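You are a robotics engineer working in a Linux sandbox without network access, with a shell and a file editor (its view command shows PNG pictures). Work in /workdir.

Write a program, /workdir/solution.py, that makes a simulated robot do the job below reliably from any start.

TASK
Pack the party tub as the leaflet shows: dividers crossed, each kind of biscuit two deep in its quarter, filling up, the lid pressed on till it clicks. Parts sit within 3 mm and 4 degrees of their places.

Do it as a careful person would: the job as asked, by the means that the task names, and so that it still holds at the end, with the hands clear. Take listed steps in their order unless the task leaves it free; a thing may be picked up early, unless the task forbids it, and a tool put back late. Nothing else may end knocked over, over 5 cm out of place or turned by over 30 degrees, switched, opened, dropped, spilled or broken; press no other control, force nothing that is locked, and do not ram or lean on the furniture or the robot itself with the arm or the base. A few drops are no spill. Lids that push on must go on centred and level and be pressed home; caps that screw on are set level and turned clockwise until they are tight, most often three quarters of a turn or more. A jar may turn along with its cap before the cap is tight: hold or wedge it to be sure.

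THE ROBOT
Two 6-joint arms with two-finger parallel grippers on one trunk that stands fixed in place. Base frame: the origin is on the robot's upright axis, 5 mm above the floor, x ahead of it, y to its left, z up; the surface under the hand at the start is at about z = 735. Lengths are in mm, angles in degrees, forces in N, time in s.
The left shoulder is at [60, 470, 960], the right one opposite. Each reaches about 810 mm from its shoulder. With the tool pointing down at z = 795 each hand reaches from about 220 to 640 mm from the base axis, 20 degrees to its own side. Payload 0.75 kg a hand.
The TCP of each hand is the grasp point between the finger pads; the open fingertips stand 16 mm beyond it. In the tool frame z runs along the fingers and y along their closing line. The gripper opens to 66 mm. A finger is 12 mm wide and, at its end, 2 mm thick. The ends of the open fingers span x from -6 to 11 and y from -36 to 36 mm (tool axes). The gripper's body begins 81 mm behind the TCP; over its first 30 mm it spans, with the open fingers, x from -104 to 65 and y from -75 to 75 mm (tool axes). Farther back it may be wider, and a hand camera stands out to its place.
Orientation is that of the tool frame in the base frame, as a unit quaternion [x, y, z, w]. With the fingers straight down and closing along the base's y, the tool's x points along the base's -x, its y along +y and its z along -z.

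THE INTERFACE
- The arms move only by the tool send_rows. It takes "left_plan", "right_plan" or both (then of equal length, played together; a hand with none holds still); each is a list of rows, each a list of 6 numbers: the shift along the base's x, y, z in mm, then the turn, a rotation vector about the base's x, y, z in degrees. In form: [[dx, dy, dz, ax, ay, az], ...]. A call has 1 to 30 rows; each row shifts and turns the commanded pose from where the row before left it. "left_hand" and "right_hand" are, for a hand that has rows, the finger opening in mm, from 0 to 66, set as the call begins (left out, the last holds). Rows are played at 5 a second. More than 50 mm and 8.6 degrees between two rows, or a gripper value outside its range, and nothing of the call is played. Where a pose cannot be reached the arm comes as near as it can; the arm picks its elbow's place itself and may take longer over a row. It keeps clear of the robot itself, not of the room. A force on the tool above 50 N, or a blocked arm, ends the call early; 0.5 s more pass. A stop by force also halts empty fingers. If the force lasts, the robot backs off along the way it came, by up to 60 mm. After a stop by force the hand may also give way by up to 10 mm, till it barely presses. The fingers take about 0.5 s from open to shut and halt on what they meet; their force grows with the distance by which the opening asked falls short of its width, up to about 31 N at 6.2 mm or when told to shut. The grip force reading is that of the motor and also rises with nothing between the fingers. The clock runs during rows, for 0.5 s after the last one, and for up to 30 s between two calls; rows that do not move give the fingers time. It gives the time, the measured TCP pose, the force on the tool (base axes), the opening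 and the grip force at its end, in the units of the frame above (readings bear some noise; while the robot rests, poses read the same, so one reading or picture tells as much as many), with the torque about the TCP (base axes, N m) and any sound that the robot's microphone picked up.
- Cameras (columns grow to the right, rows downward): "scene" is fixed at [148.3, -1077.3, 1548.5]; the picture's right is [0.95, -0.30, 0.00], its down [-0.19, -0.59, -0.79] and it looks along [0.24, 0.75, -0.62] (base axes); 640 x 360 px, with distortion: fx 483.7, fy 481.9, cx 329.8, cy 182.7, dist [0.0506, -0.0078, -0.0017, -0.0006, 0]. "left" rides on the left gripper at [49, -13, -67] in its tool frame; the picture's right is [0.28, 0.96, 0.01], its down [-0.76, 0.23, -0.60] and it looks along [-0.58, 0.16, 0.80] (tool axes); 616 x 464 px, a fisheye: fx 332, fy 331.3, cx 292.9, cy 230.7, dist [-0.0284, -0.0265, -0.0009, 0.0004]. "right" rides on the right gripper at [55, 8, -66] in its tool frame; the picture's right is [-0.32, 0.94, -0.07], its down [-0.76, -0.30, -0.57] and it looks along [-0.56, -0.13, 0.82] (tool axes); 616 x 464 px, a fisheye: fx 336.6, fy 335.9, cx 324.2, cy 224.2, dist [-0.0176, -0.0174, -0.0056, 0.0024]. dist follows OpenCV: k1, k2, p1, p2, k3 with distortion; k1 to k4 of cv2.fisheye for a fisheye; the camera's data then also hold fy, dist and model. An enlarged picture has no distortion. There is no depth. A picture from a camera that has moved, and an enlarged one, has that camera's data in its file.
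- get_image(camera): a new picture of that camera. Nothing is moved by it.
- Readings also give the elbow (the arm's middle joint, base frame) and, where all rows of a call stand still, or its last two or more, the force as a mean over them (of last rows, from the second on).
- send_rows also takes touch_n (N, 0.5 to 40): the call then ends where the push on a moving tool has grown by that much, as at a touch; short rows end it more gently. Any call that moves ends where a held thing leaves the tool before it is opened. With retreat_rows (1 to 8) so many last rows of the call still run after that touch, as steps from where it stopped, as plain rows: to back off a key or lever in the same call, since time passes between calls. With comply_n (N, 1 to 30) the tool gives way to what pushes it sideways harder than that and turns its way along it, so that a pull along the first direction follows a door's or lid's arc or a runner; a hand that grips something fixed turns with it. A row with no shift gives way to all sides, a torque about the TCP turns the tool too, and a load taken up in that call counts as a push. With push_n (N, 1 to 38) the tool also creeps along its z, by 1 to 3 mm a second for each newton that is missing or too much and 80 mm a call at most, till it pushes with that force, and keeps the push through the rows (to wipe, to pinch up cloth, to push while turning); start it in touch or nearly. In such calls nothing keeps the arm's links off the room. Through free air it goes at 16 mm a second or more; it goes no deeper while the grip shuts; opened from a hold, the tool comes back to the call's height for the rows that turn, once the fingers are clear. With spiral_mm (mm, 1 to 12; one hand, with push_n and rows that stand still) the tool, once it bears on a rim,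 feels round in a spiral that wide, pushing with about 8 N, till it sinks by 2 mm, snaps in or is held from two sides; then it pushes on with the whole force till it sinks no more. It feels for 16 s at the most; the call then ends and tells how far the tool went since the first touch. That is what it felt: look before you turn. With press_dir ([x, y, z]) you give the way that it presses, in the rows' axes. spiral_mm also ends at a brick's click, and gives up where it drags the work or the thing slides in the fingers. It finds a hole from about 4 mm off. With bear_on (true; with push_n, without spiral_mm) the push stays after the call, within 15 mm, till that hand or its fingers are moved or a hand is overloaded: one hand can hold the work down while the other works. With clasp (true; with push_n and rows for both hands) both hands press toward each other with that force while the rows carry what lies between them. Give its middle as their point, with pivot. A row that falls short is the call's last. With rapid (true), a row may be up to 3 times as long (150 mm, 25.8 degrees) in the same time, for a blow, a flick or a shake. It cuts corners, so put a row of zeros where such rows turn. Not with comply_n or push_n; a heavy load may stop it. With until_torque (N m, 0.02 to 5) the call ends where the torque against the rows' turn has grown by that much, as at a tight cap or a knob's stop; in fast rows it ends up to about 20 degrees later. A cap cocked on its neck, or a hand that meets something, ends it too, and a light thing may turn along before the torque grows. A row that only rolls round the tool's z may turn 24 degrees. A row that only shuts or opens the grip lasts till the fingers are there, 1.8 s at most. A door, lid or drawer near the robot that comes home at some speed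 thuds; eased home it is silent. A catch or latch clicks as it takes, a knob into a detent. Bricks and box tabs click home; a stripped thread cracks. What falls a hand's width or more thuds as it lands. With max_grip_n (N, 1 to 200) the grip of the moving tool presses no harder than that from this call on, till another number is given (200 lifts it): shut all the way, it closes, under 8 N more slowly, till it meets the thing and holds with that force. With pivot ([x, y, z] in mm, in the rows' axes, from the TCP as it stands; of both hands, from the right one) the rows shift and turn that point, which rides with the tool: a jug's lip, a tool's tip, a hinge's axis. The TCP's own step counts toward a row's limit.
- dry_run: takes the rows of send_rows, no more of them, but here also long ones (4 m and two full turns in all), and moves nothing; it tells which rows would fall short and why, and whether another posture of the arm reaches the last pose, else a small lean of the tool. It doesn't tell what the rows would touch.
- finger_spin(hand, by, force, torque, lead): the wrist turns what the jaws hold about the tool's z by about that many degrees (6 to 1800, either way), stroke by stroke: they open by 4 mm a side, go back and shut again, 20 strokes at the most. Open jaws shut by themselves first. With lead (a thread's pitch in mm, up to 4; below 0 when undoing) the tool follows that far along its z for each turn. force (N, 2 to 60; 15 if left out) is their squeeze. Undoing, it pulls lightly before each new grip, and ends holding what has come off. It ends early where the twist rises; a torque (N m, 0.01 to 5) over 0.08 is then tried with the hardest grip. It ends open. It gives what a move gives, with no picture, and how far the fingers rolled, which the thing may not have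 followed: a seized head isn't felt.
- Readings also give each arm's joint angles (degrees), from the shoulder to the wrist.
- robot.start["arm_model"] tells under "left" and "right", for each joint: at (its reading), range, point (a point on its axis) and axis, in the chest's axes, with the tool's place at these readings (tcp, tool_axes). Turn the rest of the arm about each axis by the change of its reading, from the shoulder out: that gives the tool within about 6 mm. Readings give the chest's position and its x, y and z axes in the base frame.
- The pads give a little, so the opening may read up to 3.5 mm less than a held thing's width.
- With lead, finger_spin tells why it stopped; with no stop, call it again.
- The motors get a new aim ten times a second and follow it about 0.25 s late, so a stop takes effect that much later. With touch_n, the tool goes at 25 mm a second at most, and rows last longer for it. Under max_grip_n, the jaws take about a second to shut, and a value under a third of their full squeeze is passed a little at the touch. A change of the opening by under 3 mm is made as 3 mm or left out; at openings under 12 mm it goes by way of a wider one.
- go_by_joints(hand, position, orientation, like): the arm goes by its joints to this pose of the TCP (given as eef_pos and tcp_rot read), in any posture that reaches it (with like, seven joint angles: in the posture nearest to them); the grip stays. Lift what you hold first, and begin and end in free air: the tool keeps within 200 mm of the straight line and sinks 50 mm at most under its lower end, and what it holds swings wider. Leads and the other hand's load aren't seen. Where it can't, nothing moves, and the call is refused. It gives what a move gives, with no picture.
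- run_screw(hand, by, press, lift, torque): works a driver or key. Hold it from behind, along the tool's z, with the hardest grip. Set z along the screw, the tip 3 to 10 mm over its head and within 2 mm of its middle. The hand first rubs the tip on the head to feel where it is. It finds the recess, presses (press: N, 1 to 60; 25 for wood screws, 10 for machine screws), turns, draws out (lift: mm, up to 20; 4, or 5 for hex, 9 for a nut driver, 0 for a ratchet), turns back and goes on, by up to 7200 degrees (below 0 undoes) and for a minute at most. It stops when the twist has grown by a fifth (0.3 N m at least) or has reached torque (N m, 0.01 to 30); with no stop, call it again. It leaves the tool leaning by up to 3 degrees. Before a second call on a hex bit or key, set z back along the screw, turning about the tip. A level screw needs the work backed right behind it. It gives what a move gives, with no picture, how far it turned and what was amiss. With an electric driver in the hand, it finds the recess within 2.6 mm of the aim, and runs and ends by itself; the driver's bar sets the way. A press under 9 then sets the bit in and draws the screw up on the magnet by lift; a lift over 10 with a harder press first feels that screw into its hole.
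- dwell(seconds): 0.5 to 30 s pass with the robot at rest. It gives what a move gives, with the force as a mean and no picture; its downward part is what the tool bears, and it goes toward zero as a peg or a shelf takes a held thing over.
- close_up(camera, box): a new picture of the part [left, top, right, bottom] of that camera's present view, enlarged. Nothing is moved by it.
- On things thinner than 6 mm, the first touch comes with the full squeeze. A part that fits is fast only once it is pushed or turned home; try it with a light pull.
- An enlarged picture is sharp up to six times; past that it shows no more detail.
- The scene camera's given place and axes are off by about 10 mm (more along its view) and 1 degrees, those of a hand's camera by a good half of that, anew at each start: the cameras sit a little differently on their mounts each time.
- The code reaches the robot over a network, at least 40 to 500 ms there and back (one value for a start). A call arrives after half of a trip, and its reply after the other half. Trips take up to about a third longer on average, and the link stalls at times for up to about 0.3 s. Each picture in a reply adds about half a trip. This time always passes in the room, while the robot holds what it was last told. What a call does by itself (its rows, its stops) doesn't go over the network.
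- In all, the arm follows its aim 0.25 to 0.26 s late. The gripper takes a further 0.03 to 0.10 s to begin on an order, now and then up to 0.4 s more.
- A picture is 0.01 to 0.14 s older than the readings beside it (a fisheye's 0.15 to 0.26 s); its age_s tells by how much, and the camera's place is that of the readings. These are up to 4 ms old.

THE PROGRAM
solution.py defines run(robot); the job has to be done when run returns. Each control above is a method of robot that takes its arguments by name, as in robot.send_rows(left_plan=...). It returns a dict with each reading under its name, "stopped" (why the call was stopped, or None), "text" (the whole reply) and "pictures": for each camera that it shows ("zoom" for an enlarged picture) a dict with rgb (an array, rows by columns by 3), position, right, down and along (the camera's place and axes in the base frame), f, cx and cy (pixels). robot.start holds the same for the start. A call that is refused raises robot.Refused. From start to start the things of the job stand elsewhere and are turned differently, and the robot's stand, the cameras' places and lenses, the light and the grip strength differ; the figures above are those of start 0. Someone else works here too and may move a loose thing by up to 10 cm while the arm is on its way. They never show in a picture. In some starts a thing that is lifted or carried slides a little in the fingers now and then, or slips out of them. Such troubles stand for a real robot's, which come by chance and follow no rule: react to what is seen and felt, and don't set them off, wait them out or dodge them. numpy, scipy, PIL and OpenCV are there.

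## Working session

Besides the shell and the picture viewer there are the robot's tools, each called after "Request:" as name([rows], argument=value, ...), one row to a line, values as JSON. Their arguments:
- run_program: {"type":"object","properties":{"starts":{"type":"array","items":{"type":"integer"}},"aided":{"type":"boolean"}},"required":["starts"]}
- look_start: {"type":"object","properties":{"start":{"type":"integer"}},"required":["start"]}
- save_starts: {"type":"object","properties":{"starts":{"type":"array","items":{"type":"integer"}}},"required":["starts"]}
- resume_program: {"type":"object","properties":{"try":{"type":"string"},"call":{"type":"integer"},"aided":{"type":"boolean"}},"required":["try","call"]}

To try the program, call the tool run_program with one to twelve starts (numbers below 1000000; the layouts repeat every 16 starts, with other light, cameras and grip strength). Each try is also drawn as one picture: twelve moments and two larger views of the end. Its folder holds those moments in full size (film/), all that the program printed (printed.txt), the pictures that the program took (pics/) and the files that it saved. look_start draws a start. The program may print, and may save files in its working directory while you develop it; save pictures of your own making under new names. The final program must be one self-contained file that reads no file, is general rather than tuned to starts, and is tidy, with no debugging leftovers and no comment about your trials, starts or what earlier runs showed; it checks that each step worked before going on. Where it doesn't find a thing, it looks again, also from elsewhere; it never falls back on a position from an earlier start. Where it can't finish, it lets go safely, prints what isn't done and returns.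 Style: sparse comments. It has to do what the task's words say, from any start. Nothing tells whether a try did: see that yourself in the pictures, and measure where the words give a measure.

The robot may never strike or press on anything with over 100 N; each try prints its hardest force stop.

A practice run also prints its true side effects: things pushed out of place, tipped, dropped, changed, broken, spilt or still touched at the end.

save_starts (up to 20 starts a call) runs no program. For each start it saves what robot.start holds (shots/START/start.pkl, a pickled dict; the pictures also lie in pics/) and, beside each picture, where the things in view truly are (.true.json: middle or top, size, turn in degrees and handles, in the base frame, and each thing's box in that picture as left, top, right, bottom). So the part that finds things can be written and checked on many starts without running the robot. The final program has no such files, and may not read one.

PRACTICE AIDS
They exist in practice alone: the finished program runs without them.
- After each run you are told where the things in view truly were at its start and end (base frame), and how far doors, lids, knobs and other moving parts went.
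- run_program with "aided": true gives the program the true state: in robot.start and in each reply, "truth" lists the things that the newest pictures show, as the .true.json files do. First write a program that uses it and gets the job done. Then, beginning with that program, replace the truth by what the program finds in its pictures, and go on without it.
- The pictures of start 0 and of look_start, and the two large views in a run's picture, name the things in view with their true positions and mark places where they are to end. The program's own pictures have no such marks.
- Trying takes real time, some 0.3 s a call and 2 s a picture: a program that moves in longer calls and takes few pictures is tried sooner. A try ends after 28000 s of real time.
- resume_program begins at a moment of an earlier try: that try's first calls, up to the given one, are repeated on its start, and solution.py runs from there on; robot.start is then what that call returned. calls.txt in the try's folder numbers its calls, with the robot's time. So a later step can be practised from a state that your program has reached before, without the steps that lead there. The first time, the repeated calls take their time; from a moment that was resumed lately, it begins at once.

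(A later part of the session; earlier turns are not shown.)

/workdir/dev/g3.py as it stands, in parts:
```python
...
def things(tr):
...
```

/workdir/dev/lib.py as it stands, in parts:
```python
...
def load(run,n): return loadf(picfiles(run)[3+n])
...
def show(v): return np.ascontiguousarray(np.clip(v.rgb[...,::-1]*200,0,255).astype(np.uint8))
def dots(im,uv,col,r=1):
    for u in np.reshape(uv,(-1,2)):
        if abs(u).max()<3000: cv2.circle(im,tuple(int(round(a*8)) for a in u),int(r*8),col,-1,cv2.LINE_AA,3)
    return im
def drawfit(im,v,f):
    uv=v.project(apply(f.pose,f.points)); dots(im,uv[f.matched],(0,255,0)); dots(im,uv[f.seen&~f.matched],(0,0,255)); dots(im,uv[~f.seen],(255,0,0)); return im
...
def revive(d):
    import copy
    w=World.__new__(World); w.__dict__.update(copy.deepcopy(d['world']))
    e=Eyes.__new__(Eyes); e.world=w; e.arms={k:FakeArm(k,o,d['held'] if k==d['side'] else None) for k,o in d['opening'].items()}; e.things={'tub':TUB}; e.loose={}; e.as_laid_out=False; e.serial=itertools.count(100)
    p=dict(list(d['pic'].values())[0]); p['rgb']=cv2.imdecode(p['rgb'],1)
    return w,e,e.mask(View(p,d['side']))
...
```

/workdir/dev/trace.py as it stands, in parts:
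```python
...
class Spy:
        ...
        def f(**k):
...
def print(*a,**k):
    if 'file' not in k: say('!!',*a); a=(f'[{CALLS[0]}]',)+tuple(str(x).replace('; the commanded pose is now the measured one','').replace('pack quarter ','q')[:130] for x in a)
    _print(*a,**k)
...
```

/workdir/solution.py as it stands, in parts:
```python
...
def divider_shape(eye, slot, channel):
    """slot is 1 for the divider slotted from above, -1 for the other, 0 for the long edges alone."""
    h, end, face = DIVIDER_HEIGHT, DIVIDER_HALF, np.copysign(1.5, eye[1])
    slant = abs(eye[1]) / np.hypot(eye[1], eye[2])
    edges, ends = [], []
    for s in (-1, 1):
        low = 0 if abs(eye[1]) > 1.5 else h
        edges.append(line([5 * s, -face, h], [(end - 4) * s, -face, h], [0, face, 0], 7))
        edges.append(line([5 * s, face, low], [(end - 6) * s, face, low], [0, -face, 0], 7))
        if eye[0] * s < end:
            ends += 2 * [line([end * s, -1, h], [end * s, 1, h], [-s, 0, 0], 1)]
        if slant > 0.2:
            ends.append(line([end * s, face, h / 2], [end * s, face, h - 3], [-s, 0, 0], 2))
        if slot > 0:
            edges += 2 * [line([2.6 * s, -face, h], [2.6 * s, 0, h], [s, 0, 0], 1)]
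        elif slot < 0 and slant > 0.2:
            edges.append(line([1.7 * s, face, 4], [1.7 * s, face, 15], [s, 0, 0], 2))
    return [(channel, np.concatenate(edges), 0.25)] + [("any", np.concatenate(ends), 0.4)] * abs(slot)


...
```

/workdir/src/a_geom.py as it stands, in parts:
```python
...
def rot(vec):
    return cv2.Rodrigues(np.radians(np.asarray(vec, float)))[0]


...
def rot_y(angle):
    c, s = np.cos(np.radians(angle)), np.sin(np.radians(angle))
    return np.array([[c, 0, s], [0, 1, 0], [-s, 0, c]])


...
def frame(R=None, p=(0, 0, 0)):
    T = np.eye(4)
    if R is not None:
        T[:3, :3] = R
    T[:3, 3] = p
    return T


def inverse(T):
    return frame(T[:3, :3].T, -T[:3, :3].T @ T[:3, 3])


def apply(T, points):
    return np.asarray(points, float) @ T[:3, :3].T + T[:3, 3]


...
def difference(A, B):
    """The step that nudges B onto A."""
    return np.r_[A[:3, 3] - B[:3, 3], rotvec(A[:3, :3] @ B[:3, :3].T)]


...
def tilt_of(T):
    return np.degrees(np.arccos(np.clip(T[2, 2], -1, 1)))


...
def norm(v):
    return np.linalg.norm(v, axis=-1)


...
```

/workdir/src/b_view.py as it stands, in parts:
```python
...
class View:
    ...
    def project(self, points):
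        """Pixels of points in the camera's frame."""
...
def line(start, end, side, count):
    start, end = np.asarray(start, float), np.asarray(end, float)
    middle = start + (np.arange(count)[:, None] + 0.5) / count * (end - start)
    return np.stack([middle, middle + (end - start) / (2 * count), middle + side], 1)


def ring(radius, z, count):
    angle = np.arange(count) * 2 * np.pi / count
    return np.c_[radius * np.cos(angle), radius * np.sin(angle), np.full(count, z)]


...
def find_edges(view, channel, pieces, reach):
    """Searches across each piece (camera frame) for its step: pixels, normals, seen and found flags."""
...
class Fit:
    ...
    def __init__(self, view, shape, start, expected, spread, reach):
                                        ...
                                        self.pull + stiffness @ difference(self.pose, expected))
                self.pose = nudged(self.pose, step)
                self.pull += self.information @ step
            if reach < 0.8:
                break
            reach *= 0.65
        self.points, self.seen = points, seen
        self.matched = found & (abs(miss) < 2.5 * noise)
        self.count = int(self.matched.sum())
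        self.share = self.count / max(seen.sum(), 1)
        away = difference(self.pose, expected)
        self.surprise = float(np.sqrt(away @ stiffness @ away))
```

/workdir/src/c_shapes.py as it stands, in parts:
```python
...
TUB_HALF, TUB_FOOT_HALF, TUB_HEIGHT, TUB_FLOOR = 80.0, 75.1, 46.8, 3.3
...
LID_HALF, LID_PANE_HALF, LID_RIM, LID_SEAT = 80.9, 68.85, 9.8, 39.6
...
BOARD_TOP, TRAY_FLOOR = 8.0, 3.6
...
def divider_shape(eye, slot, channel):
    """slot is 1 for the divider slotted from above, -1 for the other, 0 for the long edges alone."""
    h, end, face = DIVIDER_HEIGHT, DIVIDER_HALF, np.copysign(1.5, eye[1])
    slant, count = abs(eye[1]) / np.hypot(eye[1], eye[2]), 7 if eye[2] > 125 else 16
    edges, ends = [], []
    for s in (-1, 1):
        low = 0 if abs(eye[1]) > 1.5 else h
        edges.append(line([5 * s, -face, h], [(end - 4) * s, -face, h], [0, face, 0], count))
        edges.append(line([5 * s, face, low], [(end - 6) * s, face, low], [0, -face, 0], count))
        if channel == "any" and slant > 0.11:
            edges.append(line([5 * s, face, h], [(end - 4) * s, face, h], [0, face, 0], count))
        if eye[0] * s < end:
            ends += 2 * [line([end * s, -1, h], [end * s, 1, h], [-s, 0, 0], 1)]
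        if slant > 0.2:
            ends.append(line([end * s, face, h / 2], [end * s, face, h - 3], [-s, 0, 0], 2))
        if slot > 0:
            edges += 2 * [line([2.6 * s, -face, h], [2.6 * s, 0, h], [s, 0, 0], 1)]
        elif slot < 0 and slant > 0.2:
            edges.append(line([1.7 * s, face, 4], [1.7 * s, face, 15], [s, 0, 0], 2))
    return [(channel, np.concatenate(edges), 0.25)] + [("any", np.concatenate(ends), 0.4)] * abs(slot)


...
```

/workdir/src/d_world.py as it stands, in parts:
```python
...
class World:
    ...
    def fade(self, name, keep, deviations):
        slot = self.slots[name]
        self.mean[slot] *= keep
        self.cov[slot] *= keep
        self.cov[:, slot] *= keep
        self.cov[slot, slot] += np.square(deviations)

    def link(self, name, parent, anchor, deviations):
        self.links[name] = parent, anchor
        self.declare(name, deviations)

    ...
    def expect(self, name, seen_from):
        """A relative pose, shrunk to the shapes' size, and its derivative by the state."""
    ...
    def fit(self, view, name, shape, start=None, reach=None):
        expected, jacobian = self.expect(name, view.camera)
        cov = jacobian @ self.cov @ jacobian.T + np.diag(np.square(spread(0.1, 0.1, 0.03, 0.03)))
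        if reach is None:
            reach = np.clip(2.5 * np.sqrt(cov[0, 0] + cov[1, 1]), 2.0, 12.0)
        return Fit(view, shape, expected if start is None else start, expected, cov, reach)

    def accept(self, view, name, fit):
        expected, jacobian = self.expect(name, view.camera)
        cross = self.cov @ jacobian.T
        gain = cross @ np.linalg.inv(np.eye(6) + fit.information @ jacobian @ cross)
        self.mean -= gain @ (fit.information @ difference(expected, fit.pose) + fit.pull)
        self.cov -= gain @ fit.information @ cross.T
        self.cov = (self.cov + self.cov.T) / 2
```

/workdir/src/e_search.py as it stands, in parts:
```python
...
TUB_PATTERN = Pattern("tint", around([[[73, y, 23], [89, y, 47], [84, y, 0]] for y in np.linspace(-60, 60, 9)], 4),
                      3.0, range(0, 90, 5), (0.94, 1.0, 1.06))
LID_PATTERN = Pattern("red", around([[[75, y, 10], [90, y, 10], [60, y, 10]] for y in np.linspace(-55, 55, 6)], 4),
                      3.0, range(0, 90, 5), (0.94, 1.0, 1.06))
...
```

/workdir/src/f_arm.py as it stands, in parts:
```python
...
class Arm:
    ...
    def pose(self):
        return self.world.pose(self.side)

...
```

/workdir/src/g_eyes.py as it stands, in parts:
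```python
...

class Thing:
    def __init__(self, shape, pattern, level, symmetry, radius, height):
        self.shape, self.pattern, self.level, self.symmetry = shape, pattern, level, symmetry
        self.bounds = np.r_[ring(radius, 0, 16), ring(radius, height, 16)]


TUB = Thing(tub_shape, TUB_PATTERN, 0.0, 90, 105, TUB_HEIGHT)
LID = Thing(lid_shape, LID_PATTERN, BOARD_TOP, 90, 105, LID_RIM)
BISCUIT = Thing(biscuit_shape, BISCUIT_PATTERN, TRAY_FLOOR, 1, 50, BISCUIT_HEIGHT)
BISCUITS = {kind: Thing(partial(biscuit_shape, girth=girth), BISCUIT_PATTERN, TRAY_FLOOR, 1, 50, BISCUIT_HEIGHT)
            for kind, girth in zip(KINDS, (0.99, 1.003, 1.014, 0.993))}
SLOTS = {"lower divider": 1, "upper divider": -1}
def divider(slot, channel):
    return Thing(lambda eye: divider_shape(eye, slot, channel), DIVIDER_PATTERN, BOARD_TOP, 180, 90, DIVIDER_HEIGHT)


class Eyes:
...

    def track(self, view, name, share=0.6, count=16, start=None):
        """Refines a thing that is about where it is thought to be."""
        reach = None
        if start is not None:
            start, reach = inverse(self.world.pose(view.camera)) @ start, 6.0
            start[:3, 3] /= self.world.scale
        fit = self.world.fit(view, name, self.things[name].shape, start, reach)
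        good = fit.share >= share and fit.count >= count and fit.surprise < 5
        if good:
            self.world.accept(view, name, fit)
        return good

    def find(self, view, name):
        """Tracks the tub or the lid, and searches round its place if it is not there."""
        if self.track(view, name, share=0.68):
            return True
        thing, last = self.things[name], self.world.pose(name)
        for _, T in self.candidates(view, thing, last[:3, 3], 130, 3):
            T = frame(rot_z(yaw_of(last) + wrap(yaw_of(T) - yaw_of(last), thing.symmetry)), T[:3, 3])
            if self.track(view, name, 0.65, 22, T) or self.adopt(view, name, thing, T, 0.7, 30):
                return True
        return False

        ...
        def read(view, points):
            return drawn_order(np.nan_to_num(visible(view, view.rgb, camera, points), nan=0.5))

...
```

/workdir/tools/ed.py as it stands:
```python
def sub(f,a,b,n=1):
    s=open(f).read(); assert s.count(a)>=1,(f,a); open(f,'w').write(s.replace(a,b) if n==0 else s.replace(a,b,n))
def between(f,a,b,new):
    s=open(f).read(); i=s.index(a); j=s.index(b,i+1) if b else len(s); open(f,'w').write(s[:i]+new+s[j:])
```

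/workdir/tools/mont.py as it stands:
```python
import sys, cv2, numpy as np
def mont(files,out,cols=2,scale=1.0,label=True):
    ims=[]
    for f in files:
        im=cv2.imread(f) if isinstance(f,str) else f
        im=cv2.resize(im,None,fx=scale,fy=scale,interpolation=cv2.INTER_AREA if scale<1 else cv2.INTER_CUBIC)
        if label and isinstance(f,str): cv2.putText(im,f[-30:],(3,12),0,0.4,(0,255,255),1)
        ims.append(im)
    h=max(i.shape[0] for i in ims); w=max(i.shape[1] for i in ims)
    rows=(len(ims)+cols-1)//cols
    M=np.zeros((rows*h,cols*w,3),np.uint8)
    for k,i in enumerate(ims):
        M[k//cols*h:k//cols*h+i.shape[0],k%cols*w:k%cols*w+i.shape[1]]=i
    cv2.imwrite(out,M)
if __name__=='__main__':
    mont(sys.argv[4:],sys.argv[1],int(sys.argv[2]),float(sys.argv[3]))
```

View /workdir/view/a.png

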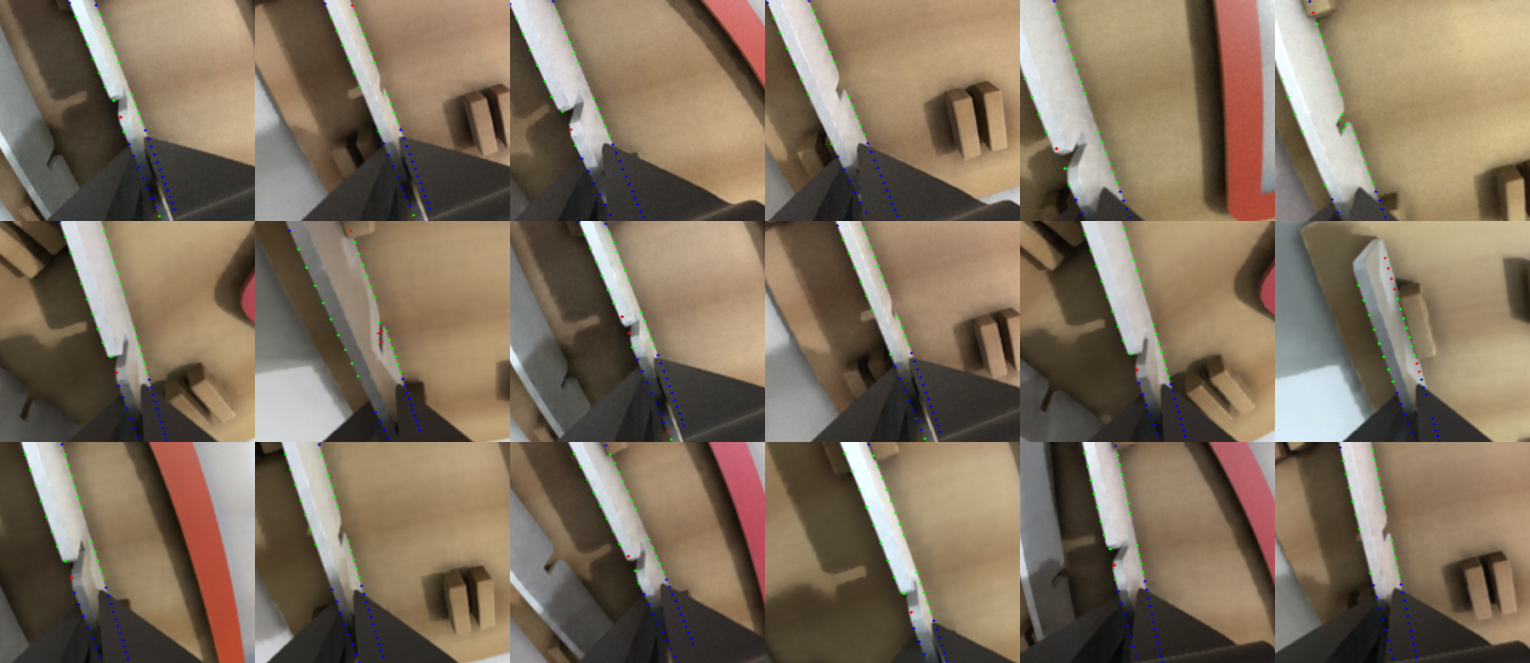

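```bash
cd /workdir && cat > dev/h2.py <<'E'
exec(open('/workdir/dev/lib.py').read())
D=pickle.load(open('/workdir/data/held_div.pkl','rb'))
K={0:153,1:167,2:160,3:149,4:155,5:150,6:154,7:150}
for d in D:
    if d['caller']!='take_divider': continue
    w,e,v=revive(d); name=d['held']; T=w.pose(name,'right')
    R=rot(np.degrees(np.cross(T[:3,1],[0,np.sign(T[1,1]),0])))@T[:3,:3]; g=np.array([3.4,0,10]); 
    S=frame(R,T[:3,3]*[1,0,1]); k=w.scale
    C=w.pose('right','right camera')@S; eye=inverse(C)[:3,3]; face=np.copysign(1.5,eye[1]); out=[]
    x0=apply(inverse(S),g)[0]; sx=np.sign(eye[0]-x0)
    for y,z,side,ch in((-face,34*k,face,'pale'),(face,34*k,face,'any'),(face,0,-face,'pale')):
        P=line([x0+sx*10,y,z],[x0+sx*50,y,z],[0,side,0],12); px,n,seen,found=find_edges(v,ch,apply(C,P),7 if ch=='pale' else 5)
        u=v.project(apply(C,P[:,0])); du=v.project(apply(C,P[:,0]+[0,np.sign(face),0]))-u
        off=((px-u)*n).sum(1)/(du*n).sum(1); out.append(np.median(off[found]) if found.any() else np.nan)
    tr=[t for t in d['truth'] if t['name']=='tub divider'][0]
    print(d['run'],name[:2],'eye',eye,'dy toward cam',np.array(out),f"k {k:.3f} true {K[int(d['run'][9:])]/160:.3f}",tr['size'],w.pose('right camera','right')[:3,3])
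E
python3 dev/h2.py
```

```text
014_start0 lo eye [-21.49  10.31 104.70] dy toward cam [-0.15 -0.14 -0.42] k 0.962 true 0.956 [145.0, 3.0, 32.0] [ 47.55  10.31 -69.81]
014_start0 up eye [-22.17  10.29 105.41] dy toward cam [-0.28 -0.18 -0.23] k 0.961 true 0.956 [145.0, 3.0, 32.0] [ 47.53  10.29 -69.84]
014_start1 lo eye [ 23.45 -17.49 104.07] dy toward cam [-1.30 -0.91 -0.66] k 1.061 true 1.044 [159.0, 3.0, 35.0] [ 49.09  17.49 -66.30]
014_start1 up eye [ 23.17 -17.53 104.79] dy toward cam [-0.96 -1.05 -0.47] k 1.061 true 1.044 [159.0, 3.0, 35.0] [ 49.07  17.53 -66.30]
014_start2 lo eye [ 22.06 -23.23  94.31] dy toward cam [-0.55 -0.30 -0.35] k 1.005 true 1.000 [152.0, 3.0, 34.0] [ 47.73  23.23 -57.37]
014_start2 up eye [ 22.05 -23.25  94.68] dy toward cam [-0.46 -0.27 -0.30] k 1.005 true 1.000 [152.0, 3.0, 34.0] [ 47.71  23.25 -57.36]
014_start3 lo eye [-39.98  15.77  96.19] dy toward cam [-0.67 -0.61 -0.54] k 0.945 true 0.931 [141.0, 3.0, 32.0] [ 57.87  15.77 -64.44]
014_start3 up eye [-51.09  15.85  79.59] dy toward cam [-0.60 -0.77 -0.49] k 0.942 true 0.931 [141.0, 3.0, 32.0] [ 57.84  15.85 -64.44]
017_start0 lo eye [-21.33  10.26 106.01] dy toward cam [-0.30 -0.26 -0.23] k 0.958 true 0.956 [145.0, 3.0, 32.0] [ 47.53  10.26 -69.84]
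017_start0 up eye [-22.48  10.23 104.44] dy toward cam [ 0.18  0.19  0.01] k 0.958 true 0.956 [145.0, 3.0, 32.0] [ 47.53  10.23 -69.84]
017_start3 lo eye [-38.06  15.67  96.66] dy toward cam [-0.76 -0.60 -0.53] k 0.936 true 0.931 [141.0, 3.0, 32.0] [ 57.87  15.67 -64.48]
017_start3 up eye [-82.89  15.76  96.49] dy toward cam [-0.58 -0.78 -0.52] k 0.935 true 0.931 [141.0, 3.0, 32.0] [ 57.81  15.76 -64.50]
017_start4 lo eye [-32.18  16.89 101.26] dy toward cam [-0.71 -0.64 -0.49] k 0.975 true 0.969 [148.0, 3.0, 33.0] [ 57.37  16.89 -67.38]
017_start4 up eye [-32.02  16.79 103.21] dy toward cam [-0.22 -0.14 -0.19] k 0.974 true 0.969 [148.0, 3.0, 33.0] [ 57.37  16.79 -67.44]
017_start5 lo eye [-30.19  17.25 104.61] dy toward cam [-0.21 -0.23 -0.29] k 0.935 true 0.938 [143.0, 3.0, 32.0] [ 56.27  17.25 -70.27]
017_start6 lo eye [29.88 -6.72 91.85] dy toward cam [-0.16 -0.13 -0.15] k 0.968 true 0.963 [147.0, 3.0, 33.0] [ 55.08   6.72 -58.09]
017_start7 lo eye [-22.64  17.79 107.89] dy toward cam [-0.68 -0.62 -0.55] k 0.941 true 0.938 [143.0, 3.0, 32.0] [ 48.38  17.79 -73.87]
017_start7 up eye [ 21.91 -17.78 108.47] dy toward cam [-0.39 -0.37 -0.38] k 0.942 true 0.938 [143.0, 3.0, 32.0] [ 48.36  17.78 -73.88]
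```

```bash
cd /workdir && cat > tools/moved.py <<'E'
# things that moved while no hand was at them (aided logs)
import sys,pickle,numpy as np
for run in sys.argv[1:]:
    try: L=pickle.load(open(f'/workdir/runs/{run}/log.pkl','rb'))
    except Exception: continue
    known=[]; hands=[]
    for n,(name,k,r) in enumerate(L):
        if 'left_eef_pos' in r: hands+= [(n,np.array(r[s+'_eef_pos'])) for s in('left','right')]
        T=r.get('truth') or []
        new=[]
        for t in T:
            m=[o for o in known if o['name']==t['name'] and np.linalg.norm(np.subtract(o['centre'],t['centre']))<6]
            if m: m[0].update(t,n=n)
            else: new.append(t)
        for t in new:
            same=[o for o in known if o['name']==t['name']]; m=[o for o in same if o['n']<n]
            cnt=2 if 'biscuit' in t['name'] and 'tray' not in t['name'] or 'divider' in t['name'] else 1
            if n==0 or len(same)<cnt or not m: known.append(dict(t,n=n)); continue
            near=lambda c,n0:min([np.linalg.norm(h-c) for i,h in hands if i>=n0-1] or [999])
            o=min(m,key=lambda o:min(near(o['centre'],o['n']),np.linalg.norm(np.subtract(o['centre'],t['centre']))+40))
            if near(t['centre'],o['n'])>45: print(run,o['n'],n,t['name'],o['centre'],'->',t['centre'],o['yaw'],t['yaw'],t['tilt'])
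            o.update(t,n=n)
E
python3 tools/moved.py $(ls runs | grep -E '^01[2-7]') | cut -c1-140 | head -50
```

```text
012_start12 201 222 middle bearing block [568.0, 205.0, 754.0] -> [599.0, 291.0, 754.0] -100.0 -84.0 0
012_start12 260 261 party tub [365.0, -150.0, 758.0] -> [370.0, -144.0, 758.0] -89.0 -89.0 0
012_start12 260 261 tub divider [365.0, -150.0, 756.0] -> [370.0, -145.0, 756.0] -179.0 -179.0 180
012_start12 260 261 strawberry biscuit [326.0, -110.0, 744.0] -> [331.0, -105.0, 744.0] -76.0 -75.0 0
012_start12 260 261 strawberry biscuit [325.0, -189.0, 743.0] -> [331.0, -184.0, 743.0] -158.0 -157.0 0
012_start12 260 261 butter biscuit [327.0, -189.0, 755.0] -> [333.0, -184.0, 755.0] -56.0 -55.0 0
012_start12 262 263 party tub [370.0, -144.0, 758.0] -> [371.0, -153.0, 758.0] -89.0 -88.0 0
012_start12 262 263 tub divider [370.0, -144.0, 756.0] -> [371.0, -154.0, 756.0] -179.0 -88.0 0
012_start12 261 263 tub divider [370.0, -144.0, 756.0] -> [371.0, -153.0, 756.0] -89.0 -178.0 179
012_start12 262 263 strawberry biscuit [331.0, -105.0, 744.0] -> [331.0, -111.0, 744.0] -75.0 -75.0 0
012_start12 262 263 strawberry biscuit [331.0, -184.0, 743.0] -> [332.0, -191.0, 743.0] -157.0 -156.0 0
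012_start12 262 263 butter biscuit [333.0, -184.0, 755.0] -> [334.0, -191.0, 755.0] -55.0 -54.0 0
012_start12 236 263 middle bearing block [599.0, 291.0, 754.0] -> [568.0, 205.0, 754.0] -84.0 -100.0 0
012_start12 263 264 party tub [371.0, -153.0, 758.0] -> [360.0, -166.0, 758.0] -88.0 -89.0 0
012_start12 263 264 tub divider [371.0, -153.0, 756.0] -> [360.0, -166.0, 756.0] -178.0 -89.0 0
012_start12 263 264 tub divider [371.0, -154.0, 756.0] -> [360.0, -166.0, 756.0] -88.0 -179.0 180
012_start12 263 264 strawberry biscuit [331.0, -111.0, 744.0] -> [321.0, -124.0, 744.0] -75.0 -75.0 0
012_start12 263 264 strawberry biscuit [332.0, -191.0, 743.0] -> [321.0, -204.0, 743.0] -156.0 -156.0 0
012_start12 263 264 butter biscuit [334.0, -191.0, 755.0] -> [322.0, -204.0, 755.0] -54.0 -54.0 0
013_start7 52 68 middle bearing block [543.0, 129.0, 768.0] -> [538.0, 289.0, 768.0] -116.0 -59.0 0
013_start7 76 77 party tub [375.0, -250.0, 769.0] -> [367.0, -252.0, 769.0] -99.0 -101.0 0
013_start7 76 77 tub divider [376.0, -250.0, 766.0] -> [367.0, -253.0, 767.0] 171.0 169.0 180
013_start7 124 132 middle bearing block [538.0, 289.0, 768.0] -> [543.0, 129.0, 768.0] -59.0 -116.0 0
013_start7 144 145 party tub [363.0, -254.0, 769.0] -> [358.0, -258.0, 769.0] -101.0 -101.0 0
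014_start0 9 12 upper bearing block [546.0, 498.0, 752.0] -> [543.0, 326.0, 752.0] -101.0 -40.0 0
014_start0 117 118 strawberry biscuit [306.0, 137.0, 744.0] -> [314.0, 78.0, 744.0] 66.0 63.0 0
014_start0 165 166 chocolate biscuit [221.0, -71.0, 779.0] -> [211.0, -70.0, 740.0] 10.0 12.0 0
014_start0 151 247 upper bearing block [543.0, 326.0, 752.0] -> [546.0, 498.0, 752.0] -40.0 -101.0 0
014_start1 3 10 middle bearing block [673.0, 38.0, 756.0] -> [680.0, 92.0, 756.0] -101.0 -114.0 0
014_start1 11 101 middle bearing block [680.0, 92.0, 756.0] -> [673.0, 38.0, 756.0] -114.0 -101.0 0
014_start2 0 1 lower bearing block [417.0, 98.0, 742.0] -> [434.0, 239.0, 742.0] -45.0 -59.0 0
014_start2 0 1 middle bearing block [501.0, 119.0, 755.0] -> [509.0, 216.0, 755.0] -96.0 -79.0 0
014_start2 1 2 lower bearing block [434.0, 239.0, 742.0] -> [417.0, 98.0, 742.0] -59.0 -45.0 0
014_start2 1 2 middle bearing block [509.0, 216.0, 755.0] -> [501.0, 119.0, 755.0] -79.0 -96.0 0
014_start2 3 4 lower bearing block [417.0, 98.0, 742.0] -> [434.0, 239.0, 742.0] -45.0 -59.0 0
014_start2 3 4 middle bearing block [501.0, 119.0, 755.0] -> [509.0, 216.0, 755.0] -96.0 -79.0 0
014_start2 157 158 chocolate biscuit [261.0, -44.0, 828.0] -> [359.0, -232.0, 743.0] -129.0 48.0 180
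014_start3 0 1 middle bearing block [620.0, 282.0, 769.0] -> [528.0, 437.0, 769.0] -16.0 -78.0 0
014_start3 111 114 middle bearing block [528.0, 437.0, 769.0] -> [620.0, 282.0, 769.0] -78.0 -16.0 0
014_start3 127 129 middle bearing block [620.0, 282.0, 769.0] -> [528.0, 437.0, 769.0] -16.0 -78.0 0
014_start3 152 155 middle bearing block [528.0, 437.0, 769.0] -> [620.0, 282.0, 769.0] -78.0 -16.0 0
014_start3 167 169 middle bearing block [620.0, 282.0, 769.0] -> [528.0, 437.0, 769.0] -16.0 -78.0 0
014_start3 217 218 middle bearing block [528.0, 437.0, 769.0] -> [620.0, 282.0, 769.0] -78.0 -16.0 0
014_start3 228 230 middle bearing block [620.0, 282.0, 769.0] -> [528.0, 437.0, 769.0] -16.0 -78.0 0
014_start3 253 254 middle bearing block [528.0, 437.0, 769.0] -> [620.0, 282.0, 769.0] -78.0 -16.0 0
014_start3 266 268 middle bearing block [620.0, 282.0, 769.0] -> [528.0, 437.0, 769.0] -16.0 -78.0 0
014_start3 287 290 middle bearing block [528.0, 437.0, 769.0] -> [620.0, 282.0, 769.0] -78.0 -16.0 0
014_start3 303 305 middle bearing block [620.0, 282.0, 769.0] -> [528.0, 437.0, 769.0] -16.0 -78.0 0
014_start3 323 326 middle bearing block [528.0, 437.0, 769.0] -> [620.0, 282.0, 769.0] -78.0 -16.0 0
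014_start3 341 343 middle bearing block [620.0, 282.0, 769.0] -> [528.0, 437.0, 769.0] -16.0 -78.0 0
```

```bash
cd /workdir && sed -i "s/T=r.get('truth') or \[\]/T=[t for t in r.get('truth') or [] if any(s in t['name'] for s in ('tub','biscuit','board'))]/" tools/moved.py && python3 tools/moved.py $(ls runs | grep -E '^01[4-7]') | cut -c1-140 | head -30
```

```text
014_start0 117 118 strawberry biscuit [306.0, 137.0, 744.0] -> [314.0, 78.0, 744.0] 66.0 63.0 0
014_start0 165 166 chocolate biscuit [221.0, -71.0, 779.0] -> [211.0, -70.0, 740.0] 10.0 12.0 0
014_start2 157 158 chocolate biscuit [261.0, -44.0, 828.0] -> [359.0, -232.0, 743.0] -129.0 48.0 180
017_start7 272 273 pandan biscuit [314.0, 183.0, 756.0] -> [309.0, 118.0, 756.0] -94.0 -91.0 0
```

```bash
cd /workdir && cat > /tmp/e.py <<'E'
import sys; sys.path.insert(0,'tools')
from ed import *
sub('src/b_view.py','''        self.count = int(self.matched.sum())
''','''        self.count = int(self.matched.sum())
        self.support = float((found / (1 + (miss / (1.5 * noise)) ** 2)).sum())
''')
sub('src/c_shapes.py','''    slant, count = abs(eye[1]) / np.hypot(eye[1], eye[2]), 7 if eye[2] > 125 else 16
''','''    slant = abs(eye[1]) / np.hypot(eye[1], eye[2])
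    count, roughness = (7, 0.25) if eye[2] > 130 else (16, 0.15)
''')
sub('src/c_shapes.py','np.concatenate(edges), 0.25)]','np.concatenate(edges), roughness)]')
between('src/g_eyes.py','    def track(self','    def find(self','''    def refit(self, view, name, start=None, reach=None):
        """Fits a known thing, beginning where it is thought to be or at this pose in the base frame."""
        if start is not None:
            start = inverse(self.world.pose(view.camera)) @ start
            start[:3, 3] /= self.world.scale
        return self.world.fit(view, name, self.things[name].shape, start, reach)

    def believe(self, view, name, fit, share, count):
        good = fit.share >= share and fit.count >= count and fit.surprise < 5
        if good:
            self.world.accept(view, name, fit)
        return good

    def track(self, view, name, share=0.6, count=16, start=None):
        """Refines a thing that is about where it is thought to be."""
        return self.believe(view, name, self.refit(view, name, start, None if start is None else 6.0), share, count)

    def track_held(self, view, arm):
        """Refines what a hand holds, which may have slid or swung between the fingers."""
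        world, name, grip = self.world, arm.held, arm.side + " grip"
        world.fade(grip, 1.0, 0.05 * self.things[name].slide)
        firm, cov = self.refit(view, name), world.cov.copy()
        world.fade(grip, 1.0, self.things[name].slide)
        starts = [world.pose(grip) @ frame(rot_y(swing), (shift, 0, 0)) @ world.pose(name, grip)
                  for swing in (0, -5, 5, -11, 11) for shift in (0, -3, 3)]
        slid = max((self.refit(view, name, T, 2.5) for T in starts), key=lambda fit: fit.support - fit.surprise)
        if slid.support - slid.surprise > 1.1 * firm.support + 1 and self.believe(view, name, slid, 0.6, 14):
            return True
        world.cov = cov
        return self.believe(view, name, firm, 0.5, 10)

''')
between('src/g_eyes.py','class Thing','BISCUIT = ','''class Thing:
    def __init__(self, shape, pattern, level, symmetry, radius, height):
        self.shape, self.pattern, self.level, self.symmetry = shape, pattern, level, symmetry
        self.bounds = np.r_[ring(radius, 0, 16), ring(radius, height, 16)]
        # between the pads, a plate can only move in its own plane
        self.slide = np.array([2.5, 0, 2.5, 0, 5, 0] if symmetry == 180 else [2.5, 0.5, 2.5, 1, 4, 2])


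TUB = Thing(tub_shape, TUB_PATTERN, 0.0, 90, 105, TUB_HEIGHT)
LID = Thing(lid_shape, LID_PATTERN, BOARD_TOP, 90, 105, LID_RIM)
''')
E
python3 /tmp/e.py
cat > dev/h3.py <<'E'
exec(open('/workdir/dev/lib.py').read())
import copy
np.set_printoptions(precision=1)
D=pickle.load(open('/workdir/data/held_div.pkl','rb'))
ims=[]; rng=np.random.default_rng(0); G=np.array([3.4,0,10])
for d in D:
    if d['caller']=='take_divider':
        w,e,v=revive(d); name=d['held']; arm=e.arms['right']
        w.link('right grip','right',frame(p=G),np.zeros(6)); T=w.pose(name,'right grip')
        R=rot(np.degrees(np.cross(T[:3,1],[0,np.sign(T[1,1]),0])))@T[:3,:3]; S=frame(R,T[:3,3]*[1,0,1])
        w.link(name,'right grip',S,[0.8,0.12,1.5,0.25,0.4,0.3]); e.things[name]=divider(SLOTS[name],'pale'); ok=e.track(v,name,0.5,10)
        print(d['run'],name[:2],f"yc {w.pose('right camera','right')[1,3]:.0f}",ok,difference(w.pose(name,'right grip'),S)); e.things[name]=divider(SLOTS[name],'any'); P0=w.pose(name,'right')
    else: v=revive(d)[2]
    s=''
    if not(d['run'] in('017_start5','017_start3') and d['n'] in(50,53,62,69,80,82,91,100)):
      for i in range(2):
        keep=copy.deepcopy(w.__dict__); dz=rng.normal(size=6)*[2,0,2,0,5,0]; w.mean[w.slots['right grip']]+=dz
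        ok=e.track_held(v,arm); s+=f" | {dz[[0,2,4]]}->{w['right grip'][[0,2,4]]}{'' if ok else 'X'}"; w.__dict__.update(keep)
    ok=e.track_held(v,arm); f=e.refit(v,name)
    tr=max([t for t in d['truth'] if t['name']=='tub divider'],key=lambda t:t['centre'][2])
    print('  ',d['n'],int(ok),w['right grip'][[0,2,4]],f"{f.count}/{f.seen.sum()} tilt {tilt_of(w.pose(name)):.0f}/{min(tr['tilt'],180-tr['tilt'])}",s)
    if d['caller']=='hover': ims.append(drawfit(show(v),v,f)[:260,150:450])
mont(ims,'/workdir/view/a.png',7,0.75)
E
time python3 dev/h3.py | sed 's/  */ /g'
```

```text
014_start0 lo yc 10 True [-0.2 -0.2 -1.3 0.2 0.0 -0.0]
 34 1 [ 0.0 -0.0 -0.1] 28/29 tilt 0/0 | [ 0.3 1.3 -2.7]->[ 0.3 1.1 -2.4] | [ 2.6 -1.4 -3.1]->[ 2.5 -1.4 -2.9]
 41 1 [ 0.0 0.0 -0.2] 27/29 tilt 0/1 | [-4.7 -2.5 -2.7]->[-6.3 -0.1 -0.7] | [ 0.8 -0.3 -3.3]->[-2.5 0.0 -0.6]
014_start0 up yc 10 True [ 0.0 -0.1 -1.4 -0.1 -0.0 0.1]
 68 1 [ 0.0 -0.0 -0.0] 25/25 tilt 0/0 | [ 1.8 -1.5 -2.3]->[ 1.8 -1.5 -2.2] | [-2.0 -0.3 1.1]->[-2.0 -0.3 0.9]
 72 1 [-0.0 0.1 -0.2] 24/26 tilt 0/1 | [-1.3 1.6 -6.3]->[-1.0 0.7 -0.8] | [ 2.7 0.5 7.3]->[ 3.0 0.6 -0.5]
014_start1 lo yc 18 True [ 1.0 -0.2 -3.1 -0.1 -0.1 -0.1]
 37 1 [ 0.0 0.0 -0.0] 24/27 tilt 0/0 | [ 3.6 0.7 -0.0]->[ 0.9 -0.1 -0.1] | [-2.6 0.9 -5.9]->[-3.7 -0.4 -0.4]
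 43 1 [-1.5 -0.3 -4.5] 26/27 tilt 5/3 | [-0.9 3.5 1.6]->[-1.5 -0.0 -4.0] | [ 3.2 1.3 0.3]->[-1.4 -0.2 -4.3]
014_start1 up yc 18 True [ 0.0 -0.1 -2.6 -0.0 -0.0 0.0]
 66 1 [ 0.0 -0.0 0.0] 23/23 tilt 0/0 | [ 2.0 3.6 -3.3]->[ 2.0 -0.3 -0.3] | [ 0.1 0.4 -1.9]->[ 0.1 0.2 -1.3]
 71 1 [-0.0 0.0 -0.2] 19/22 tilt 1/0 | [-2.6 1.2 -3.8]->[-2.6 1.1 -3.7]X | [-0.6 -0.9 1.2]->[-0.6 -0.7 0.8]
014_start2 lo yc 23 True [ 0.5 -0.1 -1.3 0.0 -0.1 0.1]
 35 1 [ 0.0 0.0 -0.0] 32/34 tilt 0/0 | [ 0.3 -2.7 2.5]->[-1.2 -0.2 -0.3] | [-0.3 1.7 -3.6]->[-1.3 -0.1 -0.2]
 42 1 [ 0.0 -0.1 0.1] 31/34 tilt 0/0 | [-4.5 -1.2 -0.4]->[-4.4 -1.0 -0.9] | [ 1.4 2.8 4.2]->[-3.4 -0.5 -0.3]
014_start2 up yc 23 True [ 0.3 -0.0 -1.0 0.0 -0.0 -0.0]
 66 1 [ 0.0 0.0 -0.0] 32/33 tilt 0/0 | [ 1.6 0.2 -0.7]->[ 1.6 0.0 -0.4] | [-2.8 -1.1 -5.2]->[-0.1 -0.2 -0.2]
 71 1 [ 0.1 0.1 -0.5] 34/34 tilt 1/1 | [ 0.7 -0.0 7.0]->[ 0.3 -0.7 -1.7] | [-4.7 0.7 1.9]->[ 0.4 -0.5 -1.6]
014_start3 lo yc 16 True [ 1.0 -0.1 -1.9 -0.1 -0.1 0.1]
 34 1 [ 0.0 0.0 -0.1] 32/32 tilt 0/1 | [ 0.6 -3.8 -4.0]->[ 2.6 -0.6 -0.7] | [-0.6 -1.7 -0.1]->[-0.7 -1.5 -0.6]
 39 1 [ 0.0 0.0 -0.3] 30/32 tilt 0/0 | [ 0.6 -2.4 2.6]->[-2.3 -0.7 -1.6] | [-1.1 3.6 0.4]->[-1.0 3.7 0.4]X
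014_start3 up yc 16 True [-0.4 -0.1 -1.6 0.0 0.0 -0.0]
 63 1 [-0.0 -0.0 0.1] 35/36 tilt 0/0 | [ 3.3 2.1 4.6]->[ 2.3 -0.6 0.3] | [ 1.2 -2.9 -9.7]->[ 2.5 -1.2 -0.2]
 69 1 [-0.0 0.0 -0.2] 33/36 tilt 0/0 | [-0.4 1.2 -2.2]->[-0.5 0.7 -1.0] | [-1.0 0.7 -9.7]->[-1.3 -0.6 -1.8]
017_start0 lo yc 10 True [-0.0 -0.0 -1.2 -0.1 0.0 -0.0]
 35 1 [ 0.0 -0.0 -0.0] 30/30 tilt 1/0 | [ 2.2 -0.6 -6.4]->[-2.2 -0.5 -0.5] | [-0.9 -1.3 -8.0]->[-0.1 -0.5 -0.4]
 42 1 [-0.1 -0.0 -0.0] 28/30 tilt 1/0 | [ 1.6 0.3 -2.4]->[ 1.7 0.3 -2.0] | [ 0.3 -1.6 -1.0]->[-2.8 0.1 -0.4]
017_start0 up yc 10 True [-0.0 0.0 0.0 -0.0 -0.1 0.3]
 64 1 [ 0.0 -0.0 -0.1] 26/26 tilt 0/0 | [-0.0 -1.7 -0.4]->[-0.0 -1.6 -0.6] | [-1.3 -1.0 5.0]->[-1.3 -0.6 -0.8]
 71 1 [ 0.0 0.0 0.2] 26/26 tilt 0/0 | [-0.9 -1.4 6.0]->[-0.5 0.7 1.6] | [ -2.5 -3.5 -15.5]->[-2.2 -0.5 1.2]
017_start3 lo yc 16 True [-0.8 -0.0 -2.6 -0.1 0.1 0.1]
 35 1 [-0.0 0.0 -0.0] 32/32 tilt 0/0 | [ 2.6 1.7 8.8]->[ 1.4 -0.2 0.1] | [-0.8 -0.6 1.0]->[ 1.6 -0.3 -0.4]
 41 1 [ 0.0 -0.0 -0.1] 29/31 tilt 0/1 | [ 2.1 1.6 -3.3]->[ 3.2 -1.1 -1.1] | [-1.7 -1.4 -5.3]->[-1.8 -1.3 -1.8]
017_start3 up yc 16 True [-0.0 -0.1 -2.0 -0.0 0.0 -0.0]
 62 1 [-0.0 -0.0 0.0] 26/27 tilt 0/0 
 70 1 [ 0.0 0.0 -0.1] 26/28 tilt 0/1 | [-0.0 -1.2 -7.1]->[-0.1 -0.7 -1.5] | [ 5.5 -1.6 -4.9]->[ 5.5 -1.7 -4.5]
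 80 1 [-0.2 -0.9 -7.2] 26/28 tilt 7/5 
 82 1 [-0.3 -0.9 -7.5] 25/28 tilt 7/5 
 91 1 [-0.5 -0.9 -7.5] 26/28 tilt 8/5 
 100 1 [-0.7 -0.9 -7.2] 24/27 tilt 7/4 
017_start4 lo yc 17 True [ 1.2 -0.1 -1.6 -0.1 -0.1 -0.1]
 33 1 [-0.0 -0.0 0.0] 27/27 tilt 0/0 | [ 0.1 -2.6 2.3]->[-4.1 -0.4 -0.5] | [-0.4 -5.9 -5.4]->[-4.2 -1.0 -1.2]
 39 1 [-3.7 -1.2 -2.3] 28/28 tilt 3/1 | [-1.3 -2.3 3.2]->[-3.8 -1.4 -2.4] | [-1.9 -0.6 -6.3]->[-3.7 -1.5 -2.7]
017_start4 up yc 17 True [ 0.0 -0.0 -0.9 -0.0 -0.0 0.0]
 64 1 [-0.0 0.0 -0.0] 24/24 tilt 0/0 | [ 2.4 1.1 1.3]->[ 2.4 1.1 1.3] | [-0.3 0.1 -1.3]->[-0.3 0.0 -1.0]
 72 1 [-0.0 0.0 -0.2] 23/24 tilt 0/0 | [ 2.5 2.1 -4.0]->[ 2.5 -0.5 -1.2] | [-1.8 0.7 -5.5]->[-1.8 -1.0 -1.7]
017_start5 lo yc 17 True [-0.4 -0.0 -1.0 -0.0 0.1 -0.0]
 34 1 [-0.0 0.0 -0.0] 30/32 tilt 0/0 | [ 1.9 0.8 0.3]->[ 2.0 0.8 0.4] | [ 0.6 1.3 1.8]->[ 0.5 1.2 1.8]
 40 1 [ 0.0 0.1 -0.4] 31/32 tilt 1/0 | [ 0.6 2.4 -5.2]->[-0.1 -0.4 -1.3] | [ 2.9 -0.5 -1.0]->[ 3.1 -0.4 -1.3]
 50 1 [ -2.3 -0.8 -10.7] 28/32 tilt 11/10 
 53 1 [ -2.5 -1.2 -11.5] 28/32 tilt 12/10 
 62 1 [ -2.6 -1.1 -12.6] 31/33 tilt 13/12 
 69 1 [ -2.8 -1.1 -13.5] 32/34 tilt 14/14 
017_start6 lo yc 7 True [ 0.1 -0.0 -0.2 -0.1 0.0 -0.0]
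 41 1 [ 0.0 0.0 -0.0] 35/35 tilt 1/0 | [ 3.4 -3.1 -2.0]->[ 0.2 -0.2 0.0] | [ 2.9 -0.7 4.2]->[ 0.1 -0.2 0.1]
 47 1 [-0.0 0.0 -0.0] 32/35 tilt 1/1 | [-2.8 1.9 -4.1]->[-2.6 -0.4 -1.0] | [ 0.2 -1.5 1.8]->[-2.5 -0.5 -1.0]
017_start7 lo yc 18 True [ 0.7 -0.1 -2.2 -0.1 -0.1 -0.0]
 33 1 [ 0.0 0.0 -0.1] 30/30 tilt 0/0 | [ 1.5 -2.2 4.7]->[ 0.1 0.0 0.0] | [ 0.5 -2.2 -4.3]->[ 0.5 -2.2 -4.1]
 39 1 [-0.0 0.1 -0.3] 28/30 tilt 0/1 | [-1.6 -2.0 -5.0]->[-0.8 -0.8 -1.7] | [ 1.6 -0.4 2.7]->[-0.2 -0.5 -1.2]
017_start7 up yc 18 True [ 0.0 -0.1 -1.6 -0.0 -0.0 0.1]
 62 1 [-0.0 0.0 -0.1] 26/26 tilt 0/0 | [ 3.2 0.7 -1.8]->[ 3.2 0.5 -1.3] | [-2.9 -2.7 -5.6]->[-2.9 -0.7 -1.0]
 67 1 [ 0.0 -0.0 0.0] 26/26 tilt 0/1 | [-0.8 0.1 -1.6]->[-0.8 -0.1 -1.1] | [-1.5 -0.9 5.1]->[-1.4 -0.4 -0.2]
real	0m43.892s
user	0m43.313s
sys	0m0.140s
```

```bash
cd /workdir && cat > dev/h4.py <<'E'
exec(open('/workdir/dev/lib.py').read())
D=pickle.load(open('/workdir/data/held_div.pkl','rb'))
ims=[]; G=np.array([3.4,0,10])
for d in D:
    if d['caller']=='take_divider':
        w,e,v=revive(d); name=d['held']; arm=e.arms['right']
        w.link('right grip','right',frame(p=G),np.zeros(6)); T=w.pose(name,'right grip')
        R=rot(np.degrees(np.cross(T[:3,1],[0,np.sign(T[1,1]),0])))@T[:3,:3]; S=frame(R,T[:3,3]*[1,0,1])
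        w.link(name,'right grip',S,[0.01,0.12,1.5,0.25,0.4,0.3]); e.things[name]=divider(0,'pale'); ok=e.track(v,name,0.5,10)
    else: v=revive(d)[2]
    if (d['run'][1:3]+d['run'][9:],d['n']) not in (('142',35),('142',42),('142',66),('142',71),('174',33),('174',39),('174',64),('174',72),('170',42),('170',71),('176',47),('177',39)): continue
    C=w.expect(name,v.camera)[0]; c=v.project(apply(C,[0,0,20])); Z=5; o=np.round(c-[36,36]).astype(int)
    im=cv2.resize(show(v)[o[1]:o[1]+72,o[0]:o[0]+72],None,fx=Z,fy=Z,interpolation=cv2.INTER_CUBIC); face=np.copysign(1.5,inverse(C)[1,3])
    for y,col in((face,(0,0,255)),(-face,(255,0,0))):
        P=np.array([[s*x,y,z if SLOTS[name]>0 else 34-z] for s in(-1,1) for x,z in((1.7,17),(1.7,31.5),(3.2,34))])
        dots(im,(v.project(apply(C,P))-o+.5)*Z-.5,col,2)
    ims.append(im)
mont(ims,'/workdir/view/a.png',4,1)
E
python3 dev/h4.py
```

```text
(no output)
```

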